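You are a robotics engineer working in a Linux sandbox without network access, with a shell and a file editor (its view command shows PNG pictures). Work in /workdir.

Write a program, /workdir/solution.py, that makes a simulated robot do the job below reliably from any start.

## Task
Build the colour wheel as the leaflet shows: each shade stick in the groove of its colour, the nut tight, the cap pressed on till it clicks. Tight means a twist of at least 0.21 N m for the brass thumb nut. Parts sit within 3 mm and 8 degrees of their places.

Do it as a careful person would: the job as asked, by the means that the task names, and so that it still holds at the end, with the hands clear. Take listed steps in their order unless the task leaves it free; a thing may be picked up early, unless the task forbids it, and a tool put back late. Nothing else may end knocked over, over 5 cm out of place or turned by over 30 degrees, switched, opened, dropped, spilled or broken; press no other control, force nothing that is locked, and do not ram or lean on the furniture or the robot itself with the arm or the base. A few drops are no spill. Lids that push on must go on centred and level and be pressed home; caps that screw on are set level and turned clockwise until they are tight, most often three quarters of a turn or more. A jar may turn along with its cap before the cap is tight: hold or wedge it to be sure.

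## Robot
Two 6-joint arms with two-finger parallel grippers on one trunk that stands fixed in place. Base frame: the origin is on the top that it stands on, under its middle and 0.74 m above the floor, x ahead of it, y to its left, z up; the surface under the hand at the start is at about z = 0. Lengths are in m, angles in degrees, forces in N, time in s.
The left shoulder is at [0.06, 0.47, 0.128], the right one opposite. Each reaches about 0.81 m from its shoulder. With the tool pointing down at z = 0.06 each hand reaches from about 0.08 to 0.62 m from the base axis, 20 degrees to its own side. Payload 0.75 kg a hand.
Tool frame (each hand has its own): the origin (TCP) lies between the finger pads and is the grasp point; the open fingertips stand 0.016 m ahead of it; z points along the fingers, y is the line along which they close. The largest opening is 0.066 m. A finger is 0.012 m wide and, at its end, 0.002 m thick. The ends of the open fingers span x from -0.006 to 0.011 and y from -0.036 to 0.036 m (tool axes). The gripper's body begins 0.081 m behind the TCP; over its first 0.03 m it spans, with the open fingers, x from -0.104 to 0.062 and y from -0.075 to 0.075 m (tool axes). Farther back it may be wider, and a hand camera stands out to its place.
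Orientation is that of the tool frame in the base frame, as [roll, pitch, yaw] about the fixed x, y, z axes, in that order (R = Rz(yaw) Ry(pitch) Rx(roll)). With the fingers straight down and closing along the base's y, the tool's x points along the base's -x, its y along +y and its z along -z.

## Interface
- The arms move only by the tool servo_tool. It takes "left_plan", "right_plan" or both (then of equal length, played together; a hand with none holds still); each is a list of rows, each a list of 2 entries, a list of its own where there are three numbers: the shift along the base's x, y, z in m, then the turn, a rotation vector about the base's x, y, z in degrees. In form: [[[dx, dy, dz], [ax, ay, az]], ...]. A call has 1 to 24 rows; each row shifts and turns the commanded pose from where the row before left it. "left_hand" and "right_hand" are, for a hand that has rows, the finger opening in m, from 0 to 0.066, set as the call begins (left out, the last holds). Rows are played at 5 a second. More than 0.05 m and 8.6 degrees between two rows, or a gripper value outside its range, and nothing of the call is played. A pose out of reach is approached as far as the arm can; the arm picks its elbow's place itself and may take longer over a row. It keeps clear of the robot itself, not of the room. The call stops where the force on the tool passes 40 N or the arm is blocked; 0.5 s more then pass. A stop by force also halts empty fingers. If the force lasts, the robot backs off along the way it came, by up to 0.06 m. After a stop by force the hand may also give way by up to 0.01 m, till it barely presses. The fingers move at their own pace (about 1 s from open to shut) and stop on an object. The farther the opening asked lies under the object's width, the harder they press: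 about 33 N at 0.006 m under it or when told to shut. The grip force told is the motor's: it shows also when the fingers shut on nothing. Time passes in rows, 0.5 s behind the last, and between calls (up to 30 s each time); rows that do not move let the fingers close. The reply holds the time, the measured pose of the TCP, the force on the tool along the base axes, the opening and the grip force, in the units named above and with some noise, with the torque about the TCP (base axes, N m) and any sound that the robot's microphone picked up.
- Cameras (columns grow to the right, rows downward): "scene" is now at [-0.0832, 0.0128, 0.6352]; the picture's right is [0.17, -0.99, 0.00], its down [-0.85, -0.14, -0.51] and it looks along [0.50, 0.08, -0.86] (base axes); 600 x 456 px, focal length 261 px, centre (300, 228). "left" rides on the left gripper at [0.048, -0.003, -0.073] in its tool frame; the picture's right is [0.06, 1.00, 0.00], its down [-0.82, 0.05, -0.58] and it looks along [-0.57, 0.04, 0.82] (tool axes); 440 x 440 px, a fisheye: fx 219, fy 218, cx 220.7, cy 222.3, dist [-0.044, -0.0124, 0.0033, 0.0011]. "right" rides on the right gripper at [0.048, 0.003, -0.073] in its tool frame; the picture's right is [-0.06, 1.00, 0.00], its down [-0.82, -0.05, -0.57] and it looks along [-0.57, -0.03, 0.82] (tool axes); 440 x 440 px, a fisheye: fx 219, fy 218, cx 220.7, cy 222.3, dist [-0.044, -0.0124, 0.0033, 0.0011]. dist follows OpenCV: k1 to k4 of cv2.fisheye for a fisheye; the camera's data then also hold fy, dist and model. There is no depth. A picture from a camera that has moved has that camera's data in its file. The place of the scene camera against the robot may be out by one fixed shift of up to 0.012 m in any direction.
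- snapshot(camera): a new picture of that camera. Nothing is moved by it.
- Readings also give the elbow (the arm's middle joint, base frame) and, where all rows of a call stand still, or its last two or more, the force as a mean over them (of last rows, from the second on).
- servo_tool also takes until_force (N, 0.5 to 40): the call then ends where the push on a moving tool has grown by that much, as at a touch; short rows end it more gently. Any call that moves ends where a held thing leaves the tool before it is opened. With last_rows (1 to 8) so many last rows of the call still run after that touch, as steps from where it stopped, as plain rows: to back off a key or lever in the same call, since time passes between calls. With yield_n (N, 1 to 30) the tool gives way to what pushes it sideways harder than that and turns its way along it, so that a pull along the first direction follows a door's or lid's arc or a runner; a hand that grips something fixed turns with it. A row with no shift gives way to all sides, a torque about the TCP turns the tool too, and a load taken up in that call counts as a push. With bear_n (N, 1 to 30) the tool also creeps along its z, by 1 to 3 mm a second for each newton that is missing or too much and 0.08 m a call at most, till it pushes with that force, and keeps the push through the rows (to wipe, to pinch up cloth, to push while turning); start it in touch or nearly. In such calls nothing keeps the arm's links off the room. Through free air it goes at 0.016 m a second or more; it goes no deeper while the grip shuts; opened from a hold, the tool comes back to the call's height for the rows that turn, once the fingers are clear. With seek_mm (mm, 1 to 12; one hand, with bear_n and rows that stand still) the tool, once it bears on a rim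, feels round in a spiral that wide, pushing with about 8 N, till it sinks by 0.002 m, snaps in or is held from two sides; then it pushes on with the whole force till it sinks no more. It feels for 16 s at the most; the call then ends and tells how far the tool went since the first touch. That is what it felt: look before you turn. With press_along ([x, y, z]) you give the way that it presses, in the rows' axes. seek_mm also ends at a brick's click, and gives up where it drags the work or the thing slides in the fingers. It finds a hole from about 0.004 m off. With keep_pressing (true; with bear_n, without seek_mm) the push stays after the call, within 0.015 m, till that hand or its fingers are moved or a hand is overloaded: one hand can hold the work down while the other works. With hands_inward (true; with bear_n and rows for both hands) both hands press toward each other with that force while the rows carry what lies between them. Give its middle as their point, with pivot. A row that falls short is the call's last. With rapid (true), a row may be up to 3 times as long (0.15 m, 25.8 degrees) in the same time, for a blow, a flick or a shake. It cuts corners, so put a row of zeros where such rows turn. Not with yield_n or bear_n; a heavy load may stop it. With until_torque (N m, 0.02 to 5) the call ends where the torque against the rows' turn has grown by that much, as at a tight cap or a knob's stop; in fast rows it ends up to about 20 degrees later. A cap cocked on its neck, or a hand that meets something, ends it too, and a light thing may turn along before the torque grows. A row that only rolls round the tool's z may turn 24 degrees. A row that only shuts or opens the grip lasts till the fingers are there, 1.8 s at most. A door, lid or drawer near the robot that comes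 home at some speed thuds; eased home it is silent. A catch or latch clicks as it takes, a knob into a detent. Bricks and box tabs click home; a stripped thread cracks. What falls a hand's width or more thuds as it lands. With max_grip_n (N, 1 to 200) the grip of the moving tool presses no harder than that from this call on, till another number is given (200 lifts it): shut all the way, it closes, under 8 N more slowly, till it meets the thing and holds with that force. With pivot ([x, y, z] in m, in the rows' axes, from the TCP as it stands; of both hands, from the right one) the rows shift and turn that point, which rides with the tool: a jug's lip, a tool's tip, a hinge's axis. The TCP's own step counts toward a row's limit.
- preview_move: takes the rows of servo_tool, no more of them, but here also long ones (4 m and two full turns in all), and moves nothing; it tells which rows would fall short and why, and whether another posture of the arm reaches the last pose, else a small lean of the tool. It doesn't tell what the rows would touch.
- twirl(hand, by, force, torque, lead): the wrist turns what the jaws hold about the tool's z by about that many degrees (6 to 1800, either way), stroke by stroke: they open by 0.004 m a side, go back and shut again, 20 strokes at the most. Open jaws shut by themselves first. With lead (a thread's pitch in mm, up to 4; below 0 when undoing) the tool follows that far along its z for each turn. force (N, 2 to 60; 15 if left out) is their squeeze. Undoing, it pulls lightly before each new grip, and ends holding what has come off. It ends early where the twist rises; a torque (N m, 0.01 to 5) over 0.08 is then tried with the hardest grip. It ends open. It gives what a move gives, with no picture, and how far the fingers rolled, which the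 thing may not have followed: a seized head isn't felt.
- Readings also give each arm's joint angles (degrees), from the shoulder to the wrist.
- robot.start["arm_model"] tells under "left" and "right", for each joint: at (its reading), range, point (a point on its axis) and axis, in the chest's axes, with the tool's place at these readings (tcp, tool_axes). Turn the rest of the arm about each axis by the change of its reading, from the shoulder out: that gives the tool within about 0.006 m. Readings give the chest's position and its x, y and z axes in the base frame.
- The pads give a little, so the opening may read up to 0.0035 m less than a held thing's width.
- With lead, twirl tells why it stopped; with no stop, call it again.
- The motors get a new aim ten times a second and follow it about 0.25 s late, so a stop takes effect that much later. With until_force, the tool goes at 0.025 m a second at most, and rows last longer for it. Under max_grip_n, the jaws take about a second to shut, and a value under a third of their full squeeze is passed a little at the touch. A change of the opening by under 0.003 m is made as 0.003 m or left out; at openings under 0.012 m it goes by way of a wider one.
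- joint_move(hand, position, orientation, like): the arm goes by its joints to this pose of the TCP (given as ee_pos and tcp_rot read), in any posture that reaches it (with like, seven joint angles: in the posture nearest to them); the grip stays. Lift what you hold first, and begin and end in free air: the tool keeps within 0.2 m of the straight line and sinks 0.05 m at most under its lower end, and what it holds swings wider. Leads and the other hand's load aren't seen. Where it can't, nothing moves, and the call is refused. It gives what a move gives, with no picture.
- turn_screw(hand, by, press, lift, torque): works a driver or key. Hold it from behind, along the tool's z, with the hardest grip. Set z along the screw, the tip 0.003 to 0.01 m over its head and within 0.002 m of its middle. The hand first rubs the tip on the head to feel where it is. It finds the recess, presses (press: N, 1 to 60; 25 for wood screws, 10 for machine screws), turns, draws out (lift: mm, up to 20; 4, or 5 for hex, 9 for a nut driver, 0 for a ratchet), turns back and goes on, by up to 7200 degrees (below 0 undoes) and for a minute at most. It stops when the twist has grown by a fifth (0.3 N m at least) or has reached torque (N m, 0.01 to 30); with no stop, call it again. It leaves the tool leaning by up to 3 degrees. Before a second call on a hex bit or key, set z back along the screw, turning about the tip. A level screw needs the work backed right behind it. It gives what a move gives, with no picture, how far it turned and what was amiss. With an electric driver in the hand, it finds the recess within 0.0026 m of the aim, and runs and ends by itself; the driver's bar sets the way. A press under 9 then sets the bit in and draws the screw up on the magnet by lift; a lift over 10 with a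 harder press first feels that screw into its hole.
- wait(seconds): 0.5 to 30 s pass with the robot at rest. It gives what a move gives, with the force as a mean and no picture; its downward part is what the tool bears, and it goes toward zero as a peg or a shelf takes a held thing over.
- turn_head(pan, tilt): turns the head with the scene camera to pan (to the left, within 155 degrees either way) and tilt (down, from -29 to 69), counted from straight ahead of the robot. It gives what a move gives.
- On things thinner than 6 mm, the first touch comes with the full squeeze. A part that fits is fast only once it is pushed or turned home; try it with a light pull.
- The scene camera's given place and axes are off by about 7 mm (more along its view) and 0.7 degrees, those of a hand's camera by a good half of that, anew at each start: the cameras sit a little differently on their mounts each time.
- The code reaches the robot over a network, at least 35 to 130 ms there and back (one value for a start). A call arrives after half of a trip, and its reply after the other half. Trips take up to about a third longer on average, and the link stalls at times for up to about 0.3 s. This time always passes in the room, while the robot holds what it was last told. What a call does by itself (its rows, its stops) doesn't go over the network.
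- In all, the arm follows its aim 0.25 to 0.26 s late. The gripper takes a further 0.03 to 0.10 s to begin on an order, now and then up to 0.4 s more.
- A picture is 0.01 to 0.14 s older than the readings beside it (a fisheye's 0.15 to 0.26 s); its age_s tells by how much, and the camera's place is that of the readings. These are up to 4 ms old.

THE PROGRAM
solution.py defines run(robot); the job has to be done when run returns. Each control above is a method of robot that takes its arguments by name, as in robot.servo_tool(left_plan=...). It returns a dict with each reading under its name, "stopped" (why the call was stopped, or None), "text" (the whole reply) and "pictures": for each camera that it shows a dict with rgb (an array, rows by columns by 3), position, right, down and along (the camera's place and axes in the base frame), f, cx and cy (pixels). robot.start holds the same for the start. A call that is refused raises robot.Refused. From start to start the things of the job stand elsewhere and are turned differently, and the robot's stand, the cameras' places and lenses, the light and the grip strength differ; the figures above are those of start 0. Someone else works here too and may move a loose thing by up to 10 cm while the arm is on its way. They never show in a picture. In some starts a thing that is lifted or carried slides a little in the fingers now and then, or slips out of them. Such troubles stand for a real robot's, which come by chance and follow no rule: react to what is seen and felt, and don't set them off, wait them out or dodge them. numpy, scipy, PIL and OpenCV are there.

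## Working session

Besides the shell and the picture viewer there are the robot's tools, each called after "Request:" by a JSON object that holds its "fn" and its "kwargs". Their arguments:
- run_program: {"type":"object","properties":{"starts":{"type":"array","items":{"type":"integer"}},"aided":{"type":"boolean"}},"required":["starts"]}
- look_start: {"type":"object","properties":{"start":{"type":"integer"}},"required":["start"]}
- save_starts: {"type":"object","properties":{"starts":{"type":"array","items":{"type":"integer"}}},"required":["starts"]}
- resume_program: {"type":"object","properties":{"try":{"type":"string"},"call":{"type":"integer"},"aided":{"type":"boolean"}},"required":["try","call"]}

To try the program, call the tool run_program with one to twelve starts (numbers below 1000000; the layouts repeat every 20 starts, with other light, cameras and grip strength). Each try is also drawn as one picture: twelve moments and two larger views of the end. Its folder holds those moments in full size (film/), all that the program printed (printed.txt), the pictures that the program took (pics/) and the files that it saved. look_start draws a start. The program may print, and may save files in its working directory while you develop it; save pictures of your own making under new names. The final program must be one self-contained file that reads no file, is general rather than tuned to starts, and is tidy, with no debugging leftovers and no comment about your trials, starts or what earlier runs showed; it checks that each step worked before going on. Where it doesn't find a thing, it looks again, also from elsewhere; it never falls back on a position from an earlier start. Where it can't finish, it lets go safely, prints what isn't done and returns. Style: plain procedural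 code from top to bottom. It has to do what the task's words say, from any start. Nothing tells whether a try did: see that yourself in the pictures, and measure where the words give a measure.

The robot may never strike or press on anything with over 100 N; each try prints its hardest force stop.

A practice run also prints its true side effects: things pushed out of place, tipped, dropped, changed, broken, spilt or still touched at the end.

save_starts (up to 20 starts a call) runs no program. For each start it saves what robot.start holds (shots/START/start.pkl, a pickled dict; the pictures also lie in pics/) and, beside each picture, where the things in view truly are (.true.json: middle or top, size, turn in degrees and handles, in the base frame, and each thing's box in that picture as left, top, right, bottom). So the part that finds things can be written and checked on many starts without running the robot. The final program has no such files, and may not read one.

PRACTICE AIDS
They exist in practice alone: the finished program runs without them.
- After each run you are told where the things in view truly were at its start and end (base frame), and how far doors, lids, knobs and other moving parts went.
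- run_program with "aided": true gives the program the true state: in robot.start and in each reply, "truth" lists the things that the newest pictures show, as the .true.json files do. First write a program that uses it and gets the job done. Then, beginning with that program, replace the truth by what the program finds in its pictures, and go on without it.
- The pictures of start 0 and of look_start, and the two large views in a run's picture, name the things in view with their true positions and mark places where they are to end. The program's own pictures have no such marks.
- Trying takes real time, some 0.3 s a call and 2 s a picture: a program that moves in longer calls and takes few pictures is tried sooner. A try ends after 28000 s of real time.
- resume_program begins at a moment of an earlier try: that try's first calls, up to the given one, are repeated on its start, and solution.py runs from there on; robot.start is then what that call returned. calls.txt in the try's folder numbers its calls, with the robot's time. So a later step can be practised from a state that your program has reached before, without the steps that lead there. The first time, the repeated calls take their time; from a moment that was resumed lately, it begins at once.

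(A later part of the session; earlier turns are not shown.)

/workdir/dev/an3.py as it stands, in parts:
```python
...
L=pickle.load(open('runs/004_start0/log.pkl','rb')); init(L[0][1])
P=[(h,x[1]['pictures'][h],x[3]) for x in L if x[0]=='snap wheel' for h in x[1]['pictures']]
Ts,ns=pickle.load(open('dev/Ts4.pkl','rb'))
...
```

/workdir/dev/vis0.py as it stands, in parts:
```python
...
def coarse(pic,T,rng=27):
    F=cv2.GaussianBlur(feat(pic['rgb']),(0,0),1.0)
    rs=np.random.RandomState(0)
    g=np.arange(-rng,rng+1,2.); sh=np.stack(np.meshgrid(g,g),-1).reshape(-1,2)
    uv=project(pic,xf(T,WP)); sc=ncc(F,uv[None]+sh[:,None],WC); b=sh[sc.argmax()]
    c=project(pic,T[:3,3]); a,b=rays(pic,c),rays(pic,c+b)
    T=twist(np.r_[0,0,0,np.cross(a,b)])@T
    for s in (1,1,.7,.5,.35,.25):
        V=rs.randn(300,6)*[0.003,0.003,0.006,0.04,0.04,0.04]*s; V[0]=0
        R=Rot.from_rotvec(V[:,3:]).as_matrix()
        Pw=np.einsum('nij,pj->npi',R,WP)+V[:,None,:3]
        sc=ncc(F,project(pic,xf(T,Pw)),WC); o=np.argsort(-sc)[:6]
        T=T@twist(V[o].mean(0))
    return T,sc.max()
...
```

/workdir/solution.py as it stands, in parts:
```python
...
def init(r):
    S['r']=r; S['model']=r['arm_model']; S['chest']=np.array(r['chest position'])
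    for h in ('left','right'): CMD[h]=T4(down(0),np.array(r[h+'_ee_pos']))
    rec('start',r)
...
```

View /tmp/a.png

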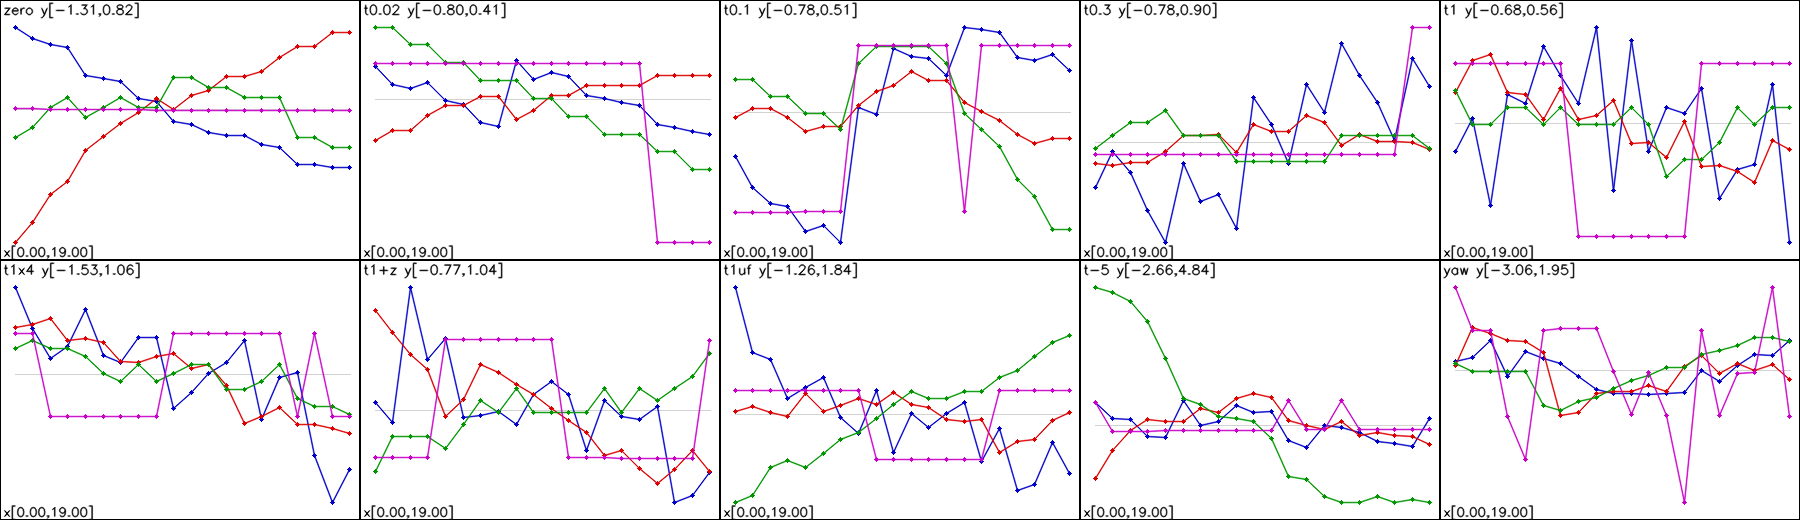

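```bash
cd /workdir; mkdir -p src; cat > src/a_geom.py <<'E'
"""Builds the colour wheel: twelve shade sticks, cover, sleeve, washer, nut and cap."""
import cv2
import numpy as np
from scipy.ndimage import map_coordinates
from scipy.optimize import least_squares
from scipy.spatial.transform import Rotation

HANDS = ("left", "right")
UP = np.array([0.0, 0.0, 1.0])
DEG = np.pi / 180


class Trouble(Exception):
    """A step that cannot be finished."""


# ---------------------------------------------------------------- geometry

def unit(v):
    v = np.asarray(v, float)
    return v / (np.linalg.norm(v, axis=-1, keepdims=True) + 1e-12)


def rotation(vector):
    return cv2.Rodrigues(np.asarray(vector, float))[0]


def turn_z(angle):
    return rotation([0, 0, angle])


def frame(axes=None, origin=(0, 0, 0)):
    pose = np.eye(4)
    if axes is not None:
        pose[:3, :3] = axes
    pose[:3, 3] = origin
    return pose


def inverse(pose):
    return frame(pose[:3, :3].T, -pose[:3, :3].T @ pose[:3, 3])


def apply(pose, points):
    return np.asarray(points, float) @ pose[:3, :3].T + pose[:3, 3]


def nudge(v):
    """The pose of a small shift v[:3] and turn v[3:]."""
    return frame(rotation(v[3:]), v[:3])


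def shifted(pose, shift):
    return frame(pose[:3, :3], pose[:3, 3] + shift)


def gap(to, start):
    """Shift and rotation vector, in base axes, that lead from one pose to another."""
    turn = to[:3, :3] @ start[:3, :3].T
    sine = 0.5 * np.array([turn[2, 1] - turn[1, 2], turn[0, 2] - turn[2, 0], turn[1, 0] - turn[0, 1]])
    size, cosine = np.linalg.norm(sine), 0.5 * (np.trace(turn) - 1)
    if cosine < -0.9:
        return np.r_[to[:3, 3] - start[:3, 3], Rotation.from_matrix(turn).as_rotvec()]
    return np.r_[to[:3, 3] - start[:3, 3], sine * (np.arctan2(size, cosine) / size if size > 1e-12 else 1)]


def wrap(angle):
    return (angle + np.pi) % (2 * np.pi) - np.pi


def bearing(v):
    return np.arctan2(v[1], v[0])


def level(angle):
    return np.array([np.cos(angle), np.sin(angle), 0.0])


def tool_axes(heading, lean=0.0):
    """Fingers down, the camera looking towards heading; lean tips the fingers that way too."""
    return turn_z(heading) @ rotation([0, -lean, 0]) @ np.diag([-1.0, 1.0, -1.0])

E
cat > src/b_arm.py <<'E'

# ---------------------------------------------------------------- arms

JOINTS = [0, 1, 3, 4, 5, 6]
JOINT_LOW = np.array([-170, -95, 27, -100, 14, -170]) * DEG
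JOINT_HIGH = np.array([170, 66, 150, 100, 121, 170]) * DEG
ARMS = {}
WORLD = {}


def set_up(robot):
    """Notes each arm's geometry; joint offsets and camera mounts are calibrated later."""
    start = robot.start
    WORLD.clear()
    WORLD.update(robot=robot, reply=start, views=[])
    chest = frame(np.array(start["chest axes"]).T, start["chest position"])
    for hand in HANDS:
        model = start["arm_model"][hand]
        tcp = chest @ frame(Rotation.from_matrix(np.array(model["tool_axes"]).T).as_matrix(), model["tcp"])
        mount = inverse(tcp) @ camera_pose(start["pictures"][hand])
        ARMS[hand] = arm = dict(
            axes=unit(np.array(model["axis"])[JOINTS] @ chest[:3, :3].T),
            points=apply(chest, np.array(model["point"])[JOINTS]),
            zero=np.array(model["at"])[JOINTS] * DEG, tcp=tcp, aim=tcp.copy(),
            told_mount=mount, mount=mount.copy(), offsets=np.zeros(6), sag=np.zeros(6))
        arm["q"] = arm["zero"].copy()
        arm["shoulder"] = arm["points"][1]
        arm["sag"] = -lag(hand, arm["q"], np.zeros(6)) * np.array([0, 0.5, 0, 0, 0, 0])


def forward(hand, q):
    """Pose of the TCP at joint angles q, and its Jacobian."""
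    arm = ARMS[hand]
    turn, shift = np.eye(3), np.zeros(3)
    axes, points = np.empty((6, 3)), np.empty((6, 3))
    for j in range(6):
        axes[j], points[j] = turn @ arm["axes"][j], turn @ arm["points"][j] + shift
        turn = turn @ rotation(arm["axes"][j] * (q[j] - arm["zero"][j]))
        shift = points[j] - turn @ arm["points"][j]
    pose = frame(turn, shift) @ arm["tcp"]
    return pose, np.vstack([np.cross(axes, pose[:3, 3] - points).T, axes.T])


def solve(hand, pose, seed):
    """Joint angles near seed that give the pose, or None."""
    q = np.array(seed, float)
    for _ in range(25):
        here, jacobian = forward(hand, q)
        error = gap(pose, here)
        if np.abs(error).max() < 1e-6:
            return q
        step = np.linalg.solve(jacobian.T @ jacobian + 1e-7 * np.eye(6), jacobian.T @ error)
        q += step / max(1, np.abs(step).max() / 0.5)
    return None


def posture(hand, pose, margin=0.0):
    """Motor angles that truly bring the TCP to the pose, elbow up, or None if out of range."""
    arm = ARMS[hand]
    wrist = pose[:3, 3] - 0.2 * pose[:3, 2] - arm["shoulder"]
    if np.linalg.norm(wrist) > 0.602:
        return None
    side = arm["axes"][0, 2]
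    seed = np.array([side * bearing(wrist), 0.3, 1.3, 0, 1.3, side * wrap(bearing(wrist) - bearing(pose[:3, 1]) + np.pi / 2)])
    q = solve(hand, pose, seed)
    if q is None:
        return None
    q = wrap(q - arm["offsets"])
    return q if np.all(q > JOINT_LOW + margin) and np.all(q < JOINT_HIGH - margin) else None


def hand_pose(hand):
    arm = ARMS[hand]
    return forward(hand, arm["q"] + arm["offsets"])[0]


def lag(hand, q, way):
    """How far each joint trails its aim, through weight and friction, when it runs this way."""
    reach = 0.306 * np.sin(q[1] + 0.197) + 0.3 * np.sin(q[1] + q[2])
    middle = np.array([0, 1.2 - 4.2 * reach, 0, 0, -0.6, 0])
    friction = np.array([0.13, 0.3 + 2.0 * reach, 0.5, 0.13, 0.25, 0.15])
    return (middle + friction * way) * DEG + ARMS[hand]["sag"]


def note(reply):
    """Takes in the readings of a reply."""
    WORLD["reply"] = reply
    for hand in HANDS:
        arm = ARMS[hand]
        told = np.array(reply[hand + "_joint angles"])[JOINTS] * DEG
        axes = Rotation.from_euler("xyz", reply[hand + "_tcp_rot"], degrees=True).as_matrix()
        q = solve(hand, frame(axes, reply[hand + "_ee_pos"]), told)
        arm["q"] = told if q is None or np.abs(q - told).max() > DEG else q
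    return reply


def reading(hand, name):
    return np.array(WORLD["reply"][hand + "_" + name])


def cut_short(reply):
    return reply["stopped"] is not None or "out of reach" in reply["text"]


def play(hand, aims, opening=None, rest=0, **options):
    """Sends the aim through these poses; returns the last reply."""
    arm = ARMS[hand]
    rows, last = [], arm["aim"]
    for aim in aims:
        step = gap(aim, last)
        parts = int(max(np.linalg.norm(step[:3]) / 0.049, np.linalg.norm(step[3:]) / (8.5 * DEG))) + 1
        rows += [[(step[:3] / parts).tolist(), (step[3:] / parts / DEG).tolist()]] * parts
        last = aim
    rows += [[[0, 0, 0], [0, 0, 0]]] * rest
    if opening is not None:
        options[hand + "_hand"] = float(opening)
    arm["aim"] = last
    for first in range(0, len(rows), 24):
        reply = note(WORLD["robot"].servo_tool(**{hand + "_plan": rows[first:first + 24]}, **options))
        options.pop(hand + "_hand", None)
        if cut_short(reply):
            lose_aim(hand)
            break
    return reply


def lose_aim(hand):
    """After a stop or one of the robot's own routines, the aim lies about where the arm is."""
    arm = ARMS[hand]
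    arm["aim"] = forward(hand, arm["q"] + lag(hand, arm["q"], np.zeros(6)))[0]


def line(hand, q, goal, step, turn):
    """Motor angles along the straight line from posture q to a pose."""
    offsets = ARMS[hand]["offsets"]
    start = forward(hand, q + offsets)[0]
    near = np.linalg.norm(gap(goal, start)[3:]) < 20 * DEG
    end = solve(hand, goal, q + offsets) if near else None
    end = posture(hand, goal) if end is None else end - offsets
    if end is None or np.any(end < JOINT_LOW - 4 * DEG) or np.any(end > JOINT_HIGH + 4 * DEG):
        raise Trouble("a pose is out of the %s arm's reach" % hand)
    swing = max(np.linalg.norm(gap(goal, start)[3:]), abs(end[5] - q[5] - end[0] + q[0]), np.abs(end - q).max() / 1.5)
    count = int(max(np.linalg.norm(goal[:3, 3] - start[:3, 3]) / step, swing / turn)) + 1
    path = []
    for share in np.arange(1, count) / count:
        between = q + share * (end - q) + offsets
        on_line = frame(forward(hand, between)[0][:3, :3], start[:3, 3] + share * (goal[:3, 3] - start[:3, 3]))
        exact = solve(hand, on_line, between)
        path.append((between if exact is None or exact[2] < 20 * DEG else exact) - offsets)
    return path + [end]


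def move(hand, goals, step=0.03, turn=8 * DEG, **options):
    """Moves the TCP along straight lines through true poses, leading each joint by its friction."""
    arm = ARMS[hand]
    path = [arm["q"]]
    for goal in goals if isinstance(goals, list) else [goals]:
        path += line(hand, path[-1], goal, step, turn)
    aim_q = solve(hand, arm["aim"], arm["q"])
    friction = lag(hand, arm["q"], np.ones(6)) - lag(hand, arm["q"], np.zeros(6))
    way = np.zeros(6) if aim_q is None else np.clip((aim_q - arm["q"] - lag(hand, arm["q"], np.zeros(6))) / friction, -1, 1)
    aims, anchor, run = [], path[0].copy(), np.zeros(6)
    for q in path[1:]:
        moved = np.abs(q - anchor) > 0.03 * DEG
        heading = np.where(moved, np.sign(q - anchor), way)
        run = np.where(heading == way, run, 0) + np.abs(q - anchor) * moved
        way, anchor = heading, np.where(moved, q, anchor)
        aims.append(forward(hand, q + lag(hand, q, way))[0])
    before = arm["q"]
    reply = play(hand, aims, **options)
    if not cut_short(reply) and "bear_n" not in options and "until_force" not in options:
        miss = path[-1] - arm["q"]
        slid = (np.abs(arm["q"] - before) > 0.15 * DEG) | (miss * way > 0)
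        arm["sag"] = arm["sag"] + np.where(slid, 0.7, 0.3) * miss
    return reply


def settle(hand, goal, sideways=0.0006, upright=0.001, tries=6):
    """Corrects the hand until the readings put it at the goal; tells whether it got there."""
    for attempt in range(tries + 1):
        error = gap(goal, hand_pose(hand))
        if np.hypot(*error[:2]) < sideways and abs(error[2]) < upright and np.linalg.norm(error[3:]) < DEG:
            return True
        if attempt < tries:
            move(hand, goal)
    return False


def set_fingers(hand, opening, **options):
    play(hand, [], opening, rest=2, **options)
    return float(reading(hand, "gripper_width"))

E
cat > src/c_cam.py <<'E'

# ---------------------------------------------------------------- cameras

def camera_pose(picture):
    axes = np.array([picture["right"], picture["down"], picture["along"]]).T
    return frame(Rotation.from_matrix(axes).as_matrix(), picture["position"])


def look(camera):
    """A new picture, with the camera's calibrated pose."""
    picture = dict(WORLD["robot"].snapshot(camera=camera)["pictures"][camera])
    picture["pose"] = camera_pose(picture)
    picture["image"] = picture["rgb"].astype(np.float32)
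    if camera in HANDS:
        arm = ARMS[camera]
        q = solve(camera, picture["pose"] @ inverse(arm["told_mount"]), arm["q"])
        picture["q"] = arm["q"] = arm["q"] if q is None else q
        picture["hand"] = camera
        picture["opening"] = float(reading(camera, "gripper_width"))
        picture["pose"] = hand_pose(camera) @ arm["mount"]
    return picture


def project(picture, points):
    """Pixels of points given in the camera's frame."""
    x, y, z = np.moveaxis(np.asarray(points, float), -1, 0)
    if "dist" in picture:
        radius = np.hypot(x, y) + 1e-12
        angle = np.arctan2(radius, z)
        scale = angle * np.polyval(np.r_[picture["dist"][::-1], 1], np.minimum(angle, 1.3) ** 2) / radius
    else:
        scale = 1 / np.maximum(z, 1e-6)
    return np.stack([x * scale * picture["f"] + picture["cx"], y * scale * picture.get("fy", picture["f"]) + picture["cy"]], -1)


def pixels(picture, points):
    """Pixels of points given in the base frame."""
    return project(picture, apply(inverse(picture["pose"]), points))


def rays(picture, uv):
    """Lines of sight of pixels, in the camera's frame."""
    uv = np.asarray(uv, float)
    x, y = (uv[..., 0] - picture["cx"]) / picture["f"], (uv[..., 1] - picture["cy"]) / picture.get("fy", picture["f"])
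    if "dist" not in picture:
        return unit(np.stack([x, y, np.ones_like(x)], -1))
    angle = radius = np.hypot(x, y) + 1e-12
    for _ in range(8):
        angle = radius / np.polyval(np.r_[picture["dist"][::-1], 1], np.minimum(angle, 1.3) ** 2)
    return np.stack([x / radius * np.sin(angle), y / radius * np.sin(angle), np.cos(angle)], -1)


def sample(image, uv):
    where = [uv[..., 1].ravel(), uv[..., 0].ravel()]
    layers = [map_coordinates(image[..., c], where, order=1, mode="nearest") for c in range(image.shape[2])]
    return np.stack(layers, -1).reshape(uv.shape[:-1] + (-1,))


def tint(rgb):
    """Two hue coordinates that shadows hardly change, and a weak measure of brightness."""
    red, green, blue = np.moveaxis(np.asarray(rgb, np.float32), -1, 0)
    total = red + green + blue + 30
    return np.stack([(red - green) / total, (blue - 0.5 * (red + green)) / total, 0.08 * np.log(total)], -1)


def plan_view(picture, plane, half_x, half_y, cell):
    """The picture laid flat on a plane (rows along its x), and the base-frame point of each cell."""
    grid = np.stack(np.meshgrid(np.arange(-half_x, half_x + cell / 2, cell), np.arange(-half_y, half_y + cell / 2, cell), 0.0,
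                                indexing="ij"), -1)[:, :, 0]
    points = apply(plane, grid)
    uv = pixels(picture, points).astype(np.float32)
    return cv2.remap(picture["image"], uv[..., 0], uv[..., 1], cv2.INTER_LINEAR), points


def likeness(tints, uv, expected):
    """Correlation between the tints at sets of pixels and the expected ones."""
    rows, columns = tints.shape[:2]
    seen = tints[np.clip(np.rint(uv[..., 1]).astype(int), 0, rows - 1), np.clip(np.rint(uv[..., 0]).astype(int), 0, columns - 1)]
    seen, expected = seen - seen.mean(-2, keepdims=True), expected - expected.mean(0)
    return (seen * expected).sum((-1, -2)) / np.sqrt((seen ** 2).sum((-1, -2)) * (expected ** 2).sum() + 1e-9)


def edge_normals(picture, pose, points, along, outward):
    """Pixels of model edge points and the outward normals of their edges in the picture."""
    uv = project(picture, apply(pose, points))
    tangent = project(picture, apply(pose, points + 1e-4 * along)) - uv
    normal = unit(np.c_[tangent[:, 1], -tangent[:, 0]])
    return uv, normal * np.sign((normal * (project(picture, apply(pose, points + 1e-4 * outward)) - uv)).sum(1))[:, None]


def sharpen_edges(picture, uv, normal, offset, width=2.0):
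    """Moves each offset to where the colour is half way between the edge's two sides."""
    for _ in range(2):
        run = sample(picture["image"], uv[:, None] + (offset[:, None] + np.linspace(-width, width, 9))[..., None] * normal[:, None])
        step = run[:, 0] - run[:, -1]
        share = ((run - run[:, -1:]) * step[:, None]).sum(2) / ((step ** 2).sum(1)[:, None] + 1e-6)
        offset = offset + np.clip((share[:, 1:-1].sum(1) + 0.5) * width / 4 - width, -1, 1)
    return uv + offset[:, None] * normal


def colour_edges(picture, uv, normal, inside, outside, reach):
    """Looks along each normal for the step from the inside colour to the outside one."""
    offsets = np.arange(-reach - 1.5, reach + 1.51, 0.5)
    run = tint(sample(picture["image"], uv[:, None] + offsets[None, :, None] * normal[:, None]))
    inside, outside, offsets = tint(inside)[:, None], tint(outside)[:, None], offsets[3:-3]
    misfit = np.linalg.norm(run[:, :-6] - run[:, 6:] - inside + outside, axis=2) / np.linalg.norm(inside - outside, axis=2)
    stray = np.linalg.norm((run[:, :-6] - inside)[..., :2], axis=2) + np.linalg.norm((run[:, 6:] - outside)[..., :2], axis=2)
    best = np.argmin(misfit + stray + 0.02 * np.abs(offsets), 1)
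    each = np.arange(len(uv))
    return sharpen_edges(picture, uv, normal, offsets[best]), (misfit[each, best] < 0.65) & (stray[each, best] < 0.3)


def fit_edges(picture, pose, points, uv, normal, scale, prior, spread):
    """Robust fit of a pose (in the camera's frame) to edge points; returns it, the misses and the information."""
    def misses(p):
        return ((project(picture, apply(p, points)) - uv) * normal).sum(1)

    stiffness = np.diag((0.5 / np.asarray(spread)) ** 2)
    for _ in range(4):
        miss = misses(pose)
        slope = np.array([(misses(pose @ nudge(1e-5 * e)) - miss) / 1e-5 for e in np.eye(6)]).T
        weight = 1 / (1 + (miss / scale) ** 2) ** 2
        information = slope.T @ (slope * weight[:, None])
        drift = gap(inverse(prior) @ pose, np.eye(4))
        pose = pose @ nudge(-np.linalg.solve(information + stiffness, slope.T @ (weight * miss) + stiffness @ drift))
    return pose, misses(pose), information / 0.5 ** 2

E
cat > src/d_wheel.py <<'E'

# ---------------------------------------------------------------- the wheel and the calibration

# The wheel's frame lies in the middle of its top, x along the red groove; the colours follow clockwise.
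COLOURS = {
    "red": (200, 35, 35), "orange": (225, 105, 25), "yellow": (210, 200, 30), "green": (50, 175, 35),
    "teal": (35, 145, 130), "blue": (35, 85, 200), "purple": (125, 45, 180), "pink": (235, 100, 170),
    "brown": (105, 60, 38), "black": (38, 38, 38), "grey": (135, 138, 140), "white": (230, 228, 222)}
WOOD = (195, 172, 130)
MAT_TOP = 0.008
WHEEL_TOP = 0.048
POST_HEIGHT = 0.0865
STEM_START, HEAD_START, HEAD_END, STEM_HALF, HEAD_HALF = 0.0378, 0.0696, 0.079, 0.00556, 0.0133


def groove_axes(colour):
    return turn_z(-list(COLOURS).index(colour) * 30 * DEG)


def wheel_patches(filled=()):
    """Points on the wheel's top and their tints."""
    points, colours = [], []
    for colour, rgb in COLOURS.items():
        spots = [(0.0745, 0.0097), (0.0745, -0.0097), (0.063, 0), (0.074, 0)]
        spots += [] if colour in filled else [(0.042, 0), (0.052, 0)]
        points += [groove_axes(colour) @ [r, t, 0] for r, t in spots]
        points += [groove_axes(colour) @ level(15 * DEG) * r for r in (0.048, 0.058, 0.067, 0.076)]
        colours += [rgb] * len(spots) + [WOOD] * 4
    return np.array(points), tint(colours)


def wheel_edges(filled=()):
    """Points on the outlines of the T-shaped colour marks that no stick hides, their normals and colours."""
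    points, normals, colours = [], [], []
    for colour, rgb in COLOURS.items():
        for side in (1, -1):
            edge = [(HEAD_START, side * t, -1, 0) for t in (0.0088, 0.011)]
            edge += [(r, side * HEAD_HALF, 0, side) for r in (0.072, 0.0743, 0.0766)]
            edge += [(HEAD_END, side * t, 1, 0) for t in (0.0088, 0.011)]
            if colour not in filled:
                edge += [(r, side * STEM_HALF, 0, side) for r in (0.04, 0.0425, 0.045, 0.047, 0.0665)]
                edge += [(STEM_START, side * t, -1, 0) for t in (0.001, 0.003)]
                edge += [(HEAD_END, side * t, 1, 0) for t in (0.002, 0.0055)]
            points += [groove_axes(colour) @ [e[0], e[1], 0] for e in edge]
            normals += [groove_axes(colour) @ [e[2], e[3], 0] for e in edge]
            colours += [rgb] * len(edge)
    return np.array(points), np.array(normals), np.array(colours, float)


def spot_wheel(picture):
    """Searches the whole table for the wheel; returns its rough pose and how well it matches."""
    cell = 0.0025
    flat, points = plan_view(picture, frame(None, [0.3, 0, WHEEL_TOP]), 0.36, 0.45, cell)
    flat = cv2.GaussianBlur(tint(flat), (0, 0), 0.8)
    spots, expected = wheel_patches()
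    vivid = cv2.boxFilter(np.linalg.norm(flat[..., :2] - cv2.blur(flat[..., :2], (9, 9)), axis=2), -1, (61, 61))
    centres = np.argwhere(vivid > 0.35 * vivid.max())
    centres = centres[(centres % 2 == 0).all(1)]
    best = (-1, None)
    for yaw in np.arange(0, 360, 6) * DEG:
        offsets = (spots[::2] @ turn_z(yaw).T)[:, 1::-1] / cell
        scores = likeness(flat, centres[:, None, ::-1] + offsets, expected[::2])
        if scores.max() > best[0]:
            best = (scores.max(), frame(turn_z(yaw), points[tuple(centres[scores.argmax()])]))
    return best[1], best[0]


def rough_wheel(picture, pose, reach):
    """Moves the wheel's pose (in the camera's frame) to where its colours match within reach pixels."""
    tints = cv2.GaussianBlur(tint(picture["image"]), (0, 0), 1.0)
    spots, expected = wheel_patches(WORLD.get("filled", ()))
    uv = project(picture, apply(pose, spots))
    keep = in_view(picture, uv)
    if keep.sum() < 25:
        return pose
    spots, expected, uv = spots[keep], expected[keep], uv[keep]
    steps = np.arange(-reach, reach + 1, 2.0)
    shifts = np.stack(np.meshgrid(steps, steps), -1).reshape(-1, 2)
    shift = shifts[likeness(tints, uv + shifts[:, None], expected).argmax()]
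    pose = nudge(np.r_[0, 0, 0, np.cross(rays(picture, uv.mean(0)), rays(picture, uv.mean(0) + shift))]) @ pose
    dice = np.random.RandomState(0)
    for size in (1, 1, 0.7, 0.5, 0.35, 0.25):
        tries = dice.randn(300, 6) * [0.003, 0.003, 0.006, 0.03, 0.03, 0.04] * size
        moved = np.einsum("nij,pj->npi", Rotation.from_rotvec(tries[:, 3:]).as_matrix(), spots) + tries[:, None, :3]
        scores = likeness(tints, project(picture, apply(pose, moved)), expected)
        pose = pose @ nudge(tries[np.argsort(-scores)[:6]].mean(0))
    return pose


def in_view(picture, uv):
    rows, columns = picture["image"].shape[:2]
    if "dist" in picture:
        return np.hypot(uv[..., 0] - picture["cx"], uv[..., 1] - picture["cy"]) < 0.48 * rows
    return (uv > 1).all(-1) & (uv[..., 0] < columns - 2) & (uv[..., 1] < rows - 2)


def measure_wheel(picture, reach=0):
    """Fits the colour marks; returns the wheel's pose in the camera's frame, its information and the edges' count."""
    pose = inverse(picture["pose"]) @ WORLD["wheel"]
    if reach:
        pose = rough_wheel(picture, pose, reach)
    prior = pose
    points, outward, colours = wheel_edges(WORLD.get("filled", ()))
    for search, scale in ((4, 3), (3, 1.5), (2, 0.8), (1.5, 0.6)):
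        uv, normal = edge_normals(picture, pose, points, np.cross(UP, outward), outward)
        uv, good = colour_edges(picture, uv, normal, colours, np.tile(WOOD, (len(uv), 1)), search)
        good &= in_view(picture, uv)
        pose, miss, information = fit_edges(picture, pose, points[good], uv[good], normal[good], scale, prior, [0.01] * 3 + [0.05] * 3)
    return pose, information, int((np.abs(miss) < 0.7).sum())


def calibrate():
    """Finds the joint offsets, camera mounts and wheel pose that explain all views of the wheel."""
    views = WORLD["views"]
    wheel = WORLD["wheel"]

    def unpack(x):
        return ({h: x[6 + 12 * i:12 + 12 * i] for i, h in enumerate(HANDS)},
                {h: ARMS[h]["told_mount"] @ nudge(x[12 + 12 * i:18 + 12 * i]) for i, h in enumerate(HANDS)}, wheel @ nudge(x[:6]))

    def misses(x):
        offsets, mounts, pose = unpack(x)
        out = [x[:6] / [0.03, 0.03, 0.01, 0.05, 0.05, 0.1]]
        out += [x[6 + 12 * i:18 + 12 * i] / ([0.02, 0.01, 0.01, 0.06, 0.04, 0.06] + [0.004] * 3 + [0.006] * 3) for i in range(2)]
        for hand, q, seen, weights in views:
            expected = inverse(forward(hand, q + offsets[hand])[0] @ mounts[hand]) @ pose
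            out.append(weights @ gap(inverse(seen) @ expected, np.eye(4)))
        return np.concatenate(out)

    start = np.concatenate([np.zeros(6)] + [np.r_[ARMS[h]["offsets"], gap(inverse(ARMS[h]["told_mount"]) @ ARMS[h]["mount"], np.eye(4))]
                                            for h in HANDS])
    fit = least_squares(misses, start, loss="soft_l1", f_scale=3.0, x_scale=0.01, max_nfev=12)
    offsets, mounts, WORLD["wheel"] = unpack(fit.x)
    for hand in HANDS:
        ARMS[hand].update(offsets=offsets[hand], mount=mounts[hand])
    return fit


def add_view(hand):
    """Looks at the wheel for the calibration; tells whether it was seen well."""
    picture = look(hand)
    pose, information, count = measure_wheel(picture, 36 if sum(v[0] == hand for v in WORLD["views"]) < 3 else 12)
    if count < 110:
        return False
    spread = np.linalg.inv(information) + np.diag([0.0002 ** 2] * 3 + [0.001 ** 2] * 3)
    WORLD["views"].append((hand, picture["q"], pose, np.linalg.cholesky(np.linalg.inv(spread)).T))
    return True

E
cat > src/dbg.py <<'E'

# ---------------------------------------------------------------- debugging
import pickle, time, traceback
np.set_printoptions(precision=2, suppress=True, linewidth=220)
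LOG = []
_look = look
def look(camera):
    p = _look(camera)
    LOG.append(dict(pic={k: v for k, v in p.items() if k != "image"}, camera=camera, tag=WORLD.get("tag"), time=WORLD["reply"]["time"],
                    world=pickle.dumps({k: v for k, v in WORLD.items() if k not in ("robot", "reply", "views")}), arms=pickle.dumps(ARMS),
                    truth=WORLD["reply"].get("truth")))
    return p
def say(*a):
    print("[%.0f]" % WORLD["reply"]["time"], *a)
def extra(r):
    return [l for l in r["text"].split("\n") if not l.startswith(("left_", "right_", "chest", "head pan", "time:", "left joints allow", "right joints allow"))]
_note = note
def note(r):
    if extra(r) or r["stopped"]: print("   !", r["time"], r["stopped"], extra(r))
    return _note(r)
def mm(T): return (T[:3, 3] * 1e3).round(1)
def er(h, goal):
    e = gap(goal, hand_pose(h)); return "err %s %s F %s" % ((e[:3] * 1e3).round(1), (e[3:] / DEG).round(1), reading(h, "force"))
def save():
    pickle.dump(dict(log=LOG, views=WORLD["views"], arms=ARMS, wheel=WORLD.get("wheel")), open("log.pkl", "wb"))
E
cat > src/x1.py <<'E'
def park(hand):
    s = 1 if hand == "left" else -1
    move(hand, frame(tool_axes(0), [0.22, s * 0.3, 0.22]))
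def calib():
    park("left"); park("right")
    WORLD["wheel"], sc = spot_wheel(look("scene")); say("wheel", mm(WORLD["wheel"]), bearing(WORLD["wheel"][:3, 0]) / DEG, sc)
    for hand in HANDS:
        for turn, back, z, lean in ((0, .11, .19, 0), (0, .03, .19, 25), (-50, .11, .17, 0), (-65, .1, .11, 0), (0, .1, .1, 0), (0, .12, .11, -15), (0, .08, .11, 25), (60, .1, .11, 0), (50, .07, .16, 15)):
            c = WORLD["wheel"][:3, 3]
            a = bearing(c - ARMS[hand]["shoulder"]) + turn * DEG
            g = frame(tool_axes(a, lean * DEG), np.r_[c[:2], z] - back * level(a))
            if posture(hand, g) is None: say("skip"); continue
            move(hand, g, rest=1)
            ok = add_view(hand); t = time.time(); e = er(hand, g); fit = calibrate()
            say(hand, ok, e, "cost %.1f" % fit.cost, ARMS[hand]["offsets"] / DEG, mm(ARMS[hand]["mount"]), mm(WORLD["wheel"]), round(time.time() - t, 1))
        move(hand, shifted(hand_pose(hand), [0, 0, 0.03])) if 0 else None
        park(hand)
def run(robot):
    set_up(robot)
    try:
        calib()
        h = "right"
        WORLD["tag"] = "body"
        move("left", frame(tool_axes(-90 * DEG, 35 * DEG), [0.25, 0.12, 0.2]))
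        for yaw in (0, 90, 170, 45):
            move(h, frame(tool_axes(yaw * DEG), [0.25, -0.06, 0.18]), opening=0.012, rest=2)
            look("left"); look("scene")
        park("left")
        W = WORLD["wheel"]; c = W[:3, 3]
        WORLD["tag"] = "spin"
        a = bearing(c - ARMS[h]["shoulder"])
        g = frame(tool_axes(a), c - 0.1 * level(a) + [0, 0, 0.08]); move(h, g, opening=0.0)
        g = frame(tool_axes(a), c - 0.074 * level(a) + [0, 0, 0.021]); move(h, g); settle(h, g); say(er(h, g)); look(h)
        for i in range(8):
            g = shifted(g, [0, 0, -0.001]); move(h, g, until_force=20); say("down", mm(hand_pose(h)), er(h, g))
        move(h, shifted(g, [0, 0, -0.005]), until_force=20); say("down", mm(hand_pose(h)), er(h, g)); look(h)
        for i in range(4):
            g = shifted(g, 0.005 * level(a + np.pi / 2)); move(h, shifted(g, [0, 0, -0.005]), until_force=20); say("drag", mm(hand_pose(h)), er(h, g))
            p = look(h); T = p["pose"] @ measure_wheel(p, 12)[0]; say("   wheel", mm(T), bearing(T[:3, 0]) / DEG)
        move(h, shifted(hand_pose(h), [0, 0, 0.05]))
    except Exception:
        traceback.print_exc()
    save()
E
cat src/a_geom.py src/b_arm.py src/c_cam.py src/d_wheel.py src/dbg.py src/x1.py > solution.py
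cat > dev/t1.py <<'E'
import sys,json; sys.path.insert(0,'.')
from solution import *
class R: pass
for s in range(20):
    r=R(); r.start=pickle.load(open(f'shots/{s}/start.pkl','rb')); set_up(r)
    p=dict(r.start['pictures']['scene']); p['pose']=camera_pose(p); p['image']=p['rgb'].astype(np.float32)
    t=time.time(); W,sc=spot_wheel(p)
    T=[t for t in json.load(open(f'shots/{s}/pics/000_scene.true.json'))['things'] if t['name']=='wheel stand'][0]
    print(s,round(sc,2),mm(W)[:2]-np.array(T['centre'][:2])*1e3,round(wrap(bearing(W[:3,0])-(T['yaw']+90)*DEG)/DEG),round(time.time()-t,1),[ (posture(h,hand_pose(h))-ARMS[h]['q']).round(3).max() for h in HANDS], mm(ARMS['left']['mount']))
E
python dev/t1.py
```

```text
0 0.91 [6. 3.] -5 1.2 [np.float64(-0.0), np.float64(0.0)] [ 47.4  -3.4 -73.9]
1 0.92 [-15.   2.] 0 1.0 [np.float64(0.0), np.float64(-0.0)] [ 47.4  -3.  -73.7]
2 0.89 [ 5. 12.] 0 1.4 [np.float64(-0.0), np.float64(-0.0)] [ 47.9  -3.3 -74. ]
3 0.94 [ 7. 11.] -2 1.3 [np.float64(-0.0), np.float64(-0.0)] [ 47.6  -3.5 -73.7]
4 0.97 [6. 1.] -2 1.5 [np.float64(-0.0), np.float64(-0.0)] [ 48.1  -3.4 -73.9]
5 0.93 [ -5. -13.] 0 1.3 [np.float64(-0.0), np.float64(0.0)] [ 48.   -2.2 -74. ]
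6 0.98 [ 5. -3.] 0 0.9 [np.float64(-0.0), np.float64(-0.0)] [ 48.1  -3.5 -74.1]
7 0.97 [-13.   7.] -3 0.8 [np.float64(-0.0), np.float64(-0.0)] [ 47.1  -3.5 -74.1]
8 0.93 [-5. 12.] 0 1.0 [np.float64(-0.0), np.float64(0.0)] [ 47.6  -1.9 -74.2]
9 0.96 [-15.  -3.] 0 1.0 [np.float64(-0.0), np.float64(0.0)] [ 47.6  -2.4 -73.6]
10 0.98 [ 3. -6.] -2 0.8 [np.float64(-0.0), np.float64(0.0)] [ 47.8  -2.1 -73.7]
11 0.97 [ 7. -7.] -1 1.4 [np.float64(-0.0), np.float64(0.0)] [ 48.2  -2.2 -73.9]
12 0.91 [15. 23.] 0 1.1 [np.float64(-0.0), np.float64(-0.0)] [ 48.6  -3.  -73.5]Traceback (most recent call last):
  File "/workdir/dev/t1.py", line 9, in <module>
    print(s,round(sc,2),mm(W)[:2]-np.array(T['centre'][:2])*1e3,round(wrap(bearing(W[:3,0])-(T['yaw']+90)*DEG)/DEG),round(time.time()-t,1),[ (posture(h,hand_pose(h))-ARMS[h]['q']).round(3).max() for h in HANDS], mm(ARMS['left']['mount']))
                                                                                                                                              ~~~~~~~~~~~~~~~~~~~~~~~^~~~~~~~~~~~~
TypeError: unsupported operand type(s) for -: 'NoneType' and 'float'
```

Request:
{"fn": "run_program", "kwargs": {"starts": [0]}}

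```text
start 0: the program ran to its end; ended at 104 s after 83 calls; force stops 0; side effects: none; picture: runs/007_start0/film.png
truly, at the start (base frame, m): wheel stand middle [0.319, 0.002, 0.071], turned -91.0 degrees; red shade stick middle [0.347, 0.253, 0.019], turned 89.0 degrees; orange shade stick middle [0.379, -0.227, 0.019], turned -91.0 degrees; yellow shade stick middle [0.215, 0.256, 0.019], turned 89.0 degrees; green shade stick middle [0.247, -0.224, 0.019], turned -91.0 degrees; teal shade stick middle [0.435, 0.251, 0.019], turned 89.0 degrees; blue shade stick middle [0.291, -0.225, 0.019], turned -91.0 degrees; purple shade stick middle [0.259, 0.255, 0.019], turned 89.0 degrees; pink shade stick middle [0.423, -0.228, 0.019], turned -91.0 degrees; brown shade stick middle [0.203, -0.223, 0.019], turned -91.0 degrees; black shade stick middle [0.391, 0.252, 0.019], turned 89.0 degrees; grey shade stick middle [0.335, -0.226, 0.019], turned -91.0 degrees; white shade stick middle [0.303, 0.254, 0.019], turned 89.0 degrees; black wheel cover middle [0.393, 0.147, 0.019], turned -91.0 degrees; pink grip sleeve middle [0.446, -0.154, 0.026], turned 139.0 degrees; wide washer middle [0.316, -0.136, 0.017], turned -91.0 degrees
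truly, at the end (base frame, m): wheel stand middle [0.319, 0.002, 0.071], turned -92.0 degrees; red shade stick middle [0.347, 0.253, 0.019], turned 89.0 degrees; orange shade stick middle [0.379, -0.227, 0.019], turned -91.0 degrees; yellow shade stick middle [0.215, 0.256, 0.019], turned 89.0 degrees; green shade stick middle [0.247, -0.224, 0.019], turned -91.0 degrees; teal shade stick middle [0.435, 0.251, 0.019], turned 89.0 degrees; blue shade stick middle [0.291, -0.225, 0.019], turned -91.0 degrees; purple shade stick middle [0.259, 0.255, 0.019], turned 89.0 degrees; pink shade stick middle [0.423, -0.228, 0.019], turned -91.0 degrees; brown shade stick middle [0.203, -0.223, 0.019], turned -91.0 degrees; black shade stick middle [0.391, 0.252, 0.019], turned 89.0 degrees; grey shade stick middle [0.335, -0.226, 0.019], turned -91.0 degrees; white shade stick middle [0.303, 0.254, 0.019], turned 89.0 degrees; black wheel cover middle [0.393, 0.147, 0.019], turned -91.0 degrees; pink grip sleeve middle [0.446, -0.154, 0.026], turned 139.0 degrees; wide washer middle [0.316, -0.136, 0.017], turned -91.0 degrees
 [-0.98  0.09 -0.01  1.64  1.17  0.65] [ 42.6  -1.7 -75.1] [317.7   3.   48.1] 0.4
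[40] right True err [ 0.5 -1.5 -0.1] [0.1 0.5 0.2] F [ -4.4 -13.1  -1.1] cost 58.0 [-1.04  0.11  0.6   1.84  0.64  0.62] [ 42.9  -2.  -74.6] [317.1   3.3  44.3] 0.4
[43] right True err [ 3.   1.9 -0.5] [-0.6 -1.1  0.2] F [ 7.3 14.1  1.2] cost 65.5 [-0.97  0.4  -0.26  1.75  1.44  0.63] [ 42.4  -2.5 -75.7] [317.5   3.3  47.3] 0.4
[45] right True err [ 1.   0.5 -1.6] [-0.2 -0.4  0.4] F [ -7.2 -12.9  -3.9] cost 68.0 [-0.97  0.38 -0.21  1.7   1.34  0.63] [ 42.2  -2.5 -75.3] [317.8   3.6  46.8] 0.4
[48] right True err [ 2.2 -1.6  2.9] [ 0.4 -0.2 -0.8] F [ 6.7 11.5 -0.6] cost 71.1 [-0.98  0.35 -0.34  1.75  1.57  0.64] [ 42.5  -2.3 -74.9] [317.4   3.2  47.5] 0.4
[51] right True err [-0.5  1.4 -2.2] [ 0.5 -0.9  0.4] F [-10.9 -13.1  -3.8] cost 73.9 [-0.94  0.16 -0.1   1.79  1.5   0.69] [ 42.3  -2.5 -74.9] [316.8   2.6  47.5] 0.4
[53] right True err [-1.7 -0.6  2.2] [ 0.4 -0.1  0.1] F [11.2 14.8  1.8] cost 77.0 [-0.95  0.16 -0.04  1.81  1.4   0.67] [ 42.4  -2.6 -74.9] [316.8   2.5  47.2] 0.3
[86] err [-0.4  0.1 -1.5] [-0.2 -0.1 -0.1] F [ 7.6 14.6 -1.3]
[88] down [281.7 -60.9  67.1] err [-0.2 -1.6  0.1] [-0.4  0.2 -0.2] F [ -5.4 -12.1  -0.4]
[89] down [280.2 -64.   64.2] err [1.2 1.5 2. ] [ 0.4 -0.2  0.1] F [-1.9 -3.5  1.3]
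[91] down [282.9 -60.7  68.2] err [-1.4 -1.8 -3. ] [-0.2  0.2 -0. ] F [ 0.9  1.5 -6.3]
[92] down [281.4 -60.6  64.1] err [ 0.1 -1.9  0.1] [-0.3 -0.2 -0.2] F [0.1 1.6 3.3]
[94] down [282.7 -62.2  63.1] err [-1.2 -0.3  0.1] [0.  0.1 0.2] F [ 6.8 13.2 -1.1]
[95] down [282.  -62.1  62.3] err [-0.5 -0.4 -0.1] [-0.3  0.1 -0.1] F [ 7.2 14.5 -0.8]
[96] down [280.9 -62.4  61.9] err [ 0.6 -0.1 -0.7] [-0.2 -0.1 -0.2] F [-2.7 -6.2 -0.8]
[97] down [281.3 -62.   61.4] err [ 0.2 -0.5 -1.2] [-0.2  0.  -0.2] F [-3.6 -6.6  6.5]
[98] down [281.4 -61.5  61.8] err [ 0.  -1.  -1.6] [-0.5  0.1 -0.2] F [ 3.1  8.2 18. ]
[99] drag [281.3 -61.4  61.9] err [-4.3  1.3 -1.7] [-0.5  0.4 -0.2] F [ 5.6  6.8 17.8]
[99]    wheel [315.1  -4.7  49.8] -2.9391443116555243
[100] drag [281.4 -61.2  62. ] err [-8.7  3.5 -1.8] [-0.5  0.6  0.2] F [  0.8 -11.1  11.1]
[100]    wheel [312.3  -3.7  53.7] -0.16535427001076106
[101] drag [278.6 -58.5  62. ] err [-10.3   3.1  -1.8] [-0.6  0.8  0.4] F [  0.5 -11.3  11.4]
[101]    wheel [313.3  -0.2  52.7] -1.2351374620518876
[102] drag [274.8 -55.9  62. ] err [-10.9   2.9  -1.8] [-0.7  1.   0.9] F [ 4.7 -6.7 10.7]
[102]    wheel [315.7   3.1  47.1] -2.184107364602145
```

```bash
cd /workdir; cat $(ls -d runs/* | tail -1)/printed.txt | cut -c1-230
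```

```text
[4] wheel [325.   5.  48.] -5.999999999999997 0.912497
[8] left True err [-3.4 -2.5  1. ] [ 0.2 -1.  -0.1] F [-5.5 10.8 -3.7] cost 12.5 [ 0.12 -0.13 -0.14 -1.64 -0.09 -0.45] [ 46.2   3.2 -76.1] [312.1   0.3  44.4] 0.1
[10] left True err [-0.3 -3.2  5.8] [-0.3 -0.9  0.2] F [ 2.6 -1.7  4.2] cost 32.9 [ 2.42 -0.02 -0.26 -3.34 -0.28  2.6 ] [ 48.3   0.3 -80.2] [305.9  -4.4  49.7] 0.1
[13] left True err [ 0.2  1.7 -1.7] [-0.3 -0.5 -0.5] F [-10.1  11.9  -4.9] cost 10.8 [ 0.44  0.14 -0.12 -4.79  0.64  4.71] [ 48.8   2.  -82.5] [327.8  15.8  47.6] 0.2
[14] left True err [ 1.7 -2.4 -0.8] [-0.8 -0.4  0.2] F [ 1.2 -2.8  5.3] cost 11.2 [ 0.02  0.32 -0.07 -4.11 -0.22  4.8 ] [ 48.2   2.1 -81.1] [330.7  11.   46.2] 0.1
[18] left True err [-2.1 -1.  -0.7] [1.4 0.6 0.2] F [  7.9 -12.   -0.5] cost 16.9 [ 0.02  0.12  0.28 -4.45 -0.26  4.66] [ 48.7   1.8 -81.2] [331.1  14.1  45.6] 0.2
[19] left True err [-1.1  0.9 -0.1] [ 0.3  0.6 -0.1] F [-7.3 12.1 -3. ] cost 22.0 [-0.    0.21  0.03 -4.33 -0.31  4.48] [ 48.6   2.3 -80.9] [332.1  12.6  46.1] 0.1
[22] left True err [ 1.3 -0.1  1.4] [-0.1 -0.5  0.6] F [  5.7 -11.2   0. ] cost 25.3 [-0.01  0.16  0.14 -4.25 -0.37  4.38] [ 48.7   2.3 -81. ] [331.5  12.7  46.2] 0.2
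[25] left True err [-1.  -0.7  0.9] [ 0.4  2.4 -0.6] F [-4.6 14.5 -2.7] cost 30.0 [-0.01  0.08 -0.09 -4.13 -0.33  4.35] [ 48.7   2.4 -81.1] [331.9  11.2  48.8] 0.2
[27] left True err [0.1 1.3 3.5] [-0.1 -0.  -0.2] F [  5.1 -12.6   0.3] cost 36.0 [-0.01  0.15  0.01 -4.07 -0.49  4.35] [ 48.8   2.2 -81.1] [331.5  11.   47.8] 0.2
[32] right True err [ 2.1 -0.2 -0.1] [-0.3 -0.8  0. ] F [ -6.9 -13.6  -6.7] cost 62.5 [-0.33  0.16 -0.07  0.06 -0.06  0.  ] [ 37.1  -7.9 -73.9] [329.1   9.5  48.2] 0.4
[34] right True err [2.2 2.  3.6] [ 0.1 -0.3 -0.4] F [ 8.6 14.3  3.4] cost 40.1 [-1.04 -0.    0.1   1.63  0.78  0.63] [ 43.1  -1.2 -75.3] [317.5   3.   48.3] 0.5
[38] right True err [-1.7 -1.3  0.9] [0.3 1.2 0.1] F [ -4.  -16.6  -6.4] cost 40.9 [-0.98  0.09 -0.01  1.64  1.17  0.65] [ 42.6  -1.7 -75.1] [317.7   3.   48.1] 0.4
[40] right True err [ 0.5 -1.5 -0.1] [0.1 0.5 0.2] F [ -4.4 -13.1  -1.1] cost 58.0 [-1.04  0.11  0.6   1.84  0.64  0.62] [ 42.9  -2.  -74.6] [317.1   3.3  44.3] 0.4
[43] right True err [ 3.   1.9 -0.5] [-0.6 -1.1  0.2] F [ 7.3 14.1  1.2] cost 65.5 [-0.97  0.4  -0.26  1.75  1.44  0.63] [ 42.4  -2.5 -75.7] [317.5   3.3  47.3] 0.4
[45] right True err [ 1.   0.5 -1.6] [-0.2 -0.4  0.4] F [ -7.2 -12.9  -3.9] cost 68.0 [-0.97  0.38 -0.21  1.7   1.34  0.63] [ 42.2  -2.5 -75.3] [317.8   3.6  46.8] 0.4
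[48] right True err [ 2.2 -1.6  2.9] [ 0.4 -0.2 -0.8] F [ 6.7 11.5 -0.6] cost 71.1 [-0.98  0.35 -0.34  1.75  1.57  0.64] [ 42.5  -2.3 -74.9] [317.4   3.2  47.5] 0.4
[51] right True err [-0.5  1.4 -2.2] [ 0.5 -0.9  0.4] F [-10.9 -13.1  -3.8] cost 73.9 [-0.94  0.16 -0.1   1.79  1.5   0.69] [ 42.3  -2.5 -74.9] [316.8   2.6  47.5] 0.4
[53] right True err [-1.7 -0.6  2.2] [ 0.4 -0.1  0.1] F [11.2 14.8  1.8] cost 77.0 [-0.95  0.16 -0.04  1.81  1.4   0.67] [ 42.4  -2.6 -74.9] [316.8   2.5  47.2] 0.3
[86] err [-0.4  0.1 -1.5] [-0.2 -0.1 -0.1] F [ 7.6 14.6 -1.3]
[88] down [281.7 -60.9  67.1] err [-0.2 -1.6  0.1] [-0.4  0.2 -0.2] F [ -5.4 -12.1  -0.4]
[89] down [280.2 -64.   64.2] err [1.2 1.5 2. ] [ 0.4 -0.2  0.1] F [-1.9 -3.5  1.3]
[91] down [282.9 -60.7  68.2] err [-1.4 -1.8 -3. ] [-0.2  0.2 -0. ] F [ 0.9  1.5 -6.3]
[92] down [281.4 -60.6  64.1] err [ 0.1 -1.9  0.1] [-0.3 -0.2 -0.2] F [0.1 1.6 3.3]
[94] down [282.7 -62.2  63.1] err [-1.2 -0.3  0.1] [0.  0.1 0.2] F [ 6.8 13.2 -1.1]
[95] down [282.  -62.1  62.3] err [-0.5 -0.4 -0.1] [-0.3  0.1 -0.1] F [ 7.2 14.5 -0.8]
[96] down [280.9 -62.4  61.9] err [ 0.6 -0.1 -0.7] [-0.2 -0.1 -0.2] F [-2.7 -6.2 -0.8]
[97] down [281.3 -62.   61.4] err [ 0.2 -0.5 -1.2] [-0.2  0.  -0.2] F [-3.6 -6.6  6.5]
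[98] down [281.4 -61.5  61.8] err [ 0.  -1.  -1.6] [-0.5  0.1 -0.2] F [ 3.1  8.2 18. ]
[99] drag [281.3 -61.4  61.9] err [-4.3  1.3 -1.7] [-0.5  0.4 -0.2] F [ 5.6  6.8 17.8]
[99]    wheel [315.1  -4.7  49.8] -2.9391443116555243
[100] drag [281.4 -61.2  62. ] err [-8.7  3.5 -1.8] [-0.5  0.6  0.2] F [  0.8 -11.1  11.1]
[100]    wheel [312.3  -3.7  53.7] -0.16535427001076106
[101] drag [278.6 -58.5  62. ] err [-10.3   3.1  -1.8] [-0.6  0.8  0.4] F [  0.5 -11.3  11.4]
[101]    wheel [313.3  -0.2  52.7] -1.2351374620518876
[102] drag [274.8 -55.9  62. ] err [-10.9   2.9  -1.8] [-0.7  1.   0.9] F [ 4.7 -6.7 10.7]
[102]    wheel [315.7   3.1  47.1] -2.184107364602145
```

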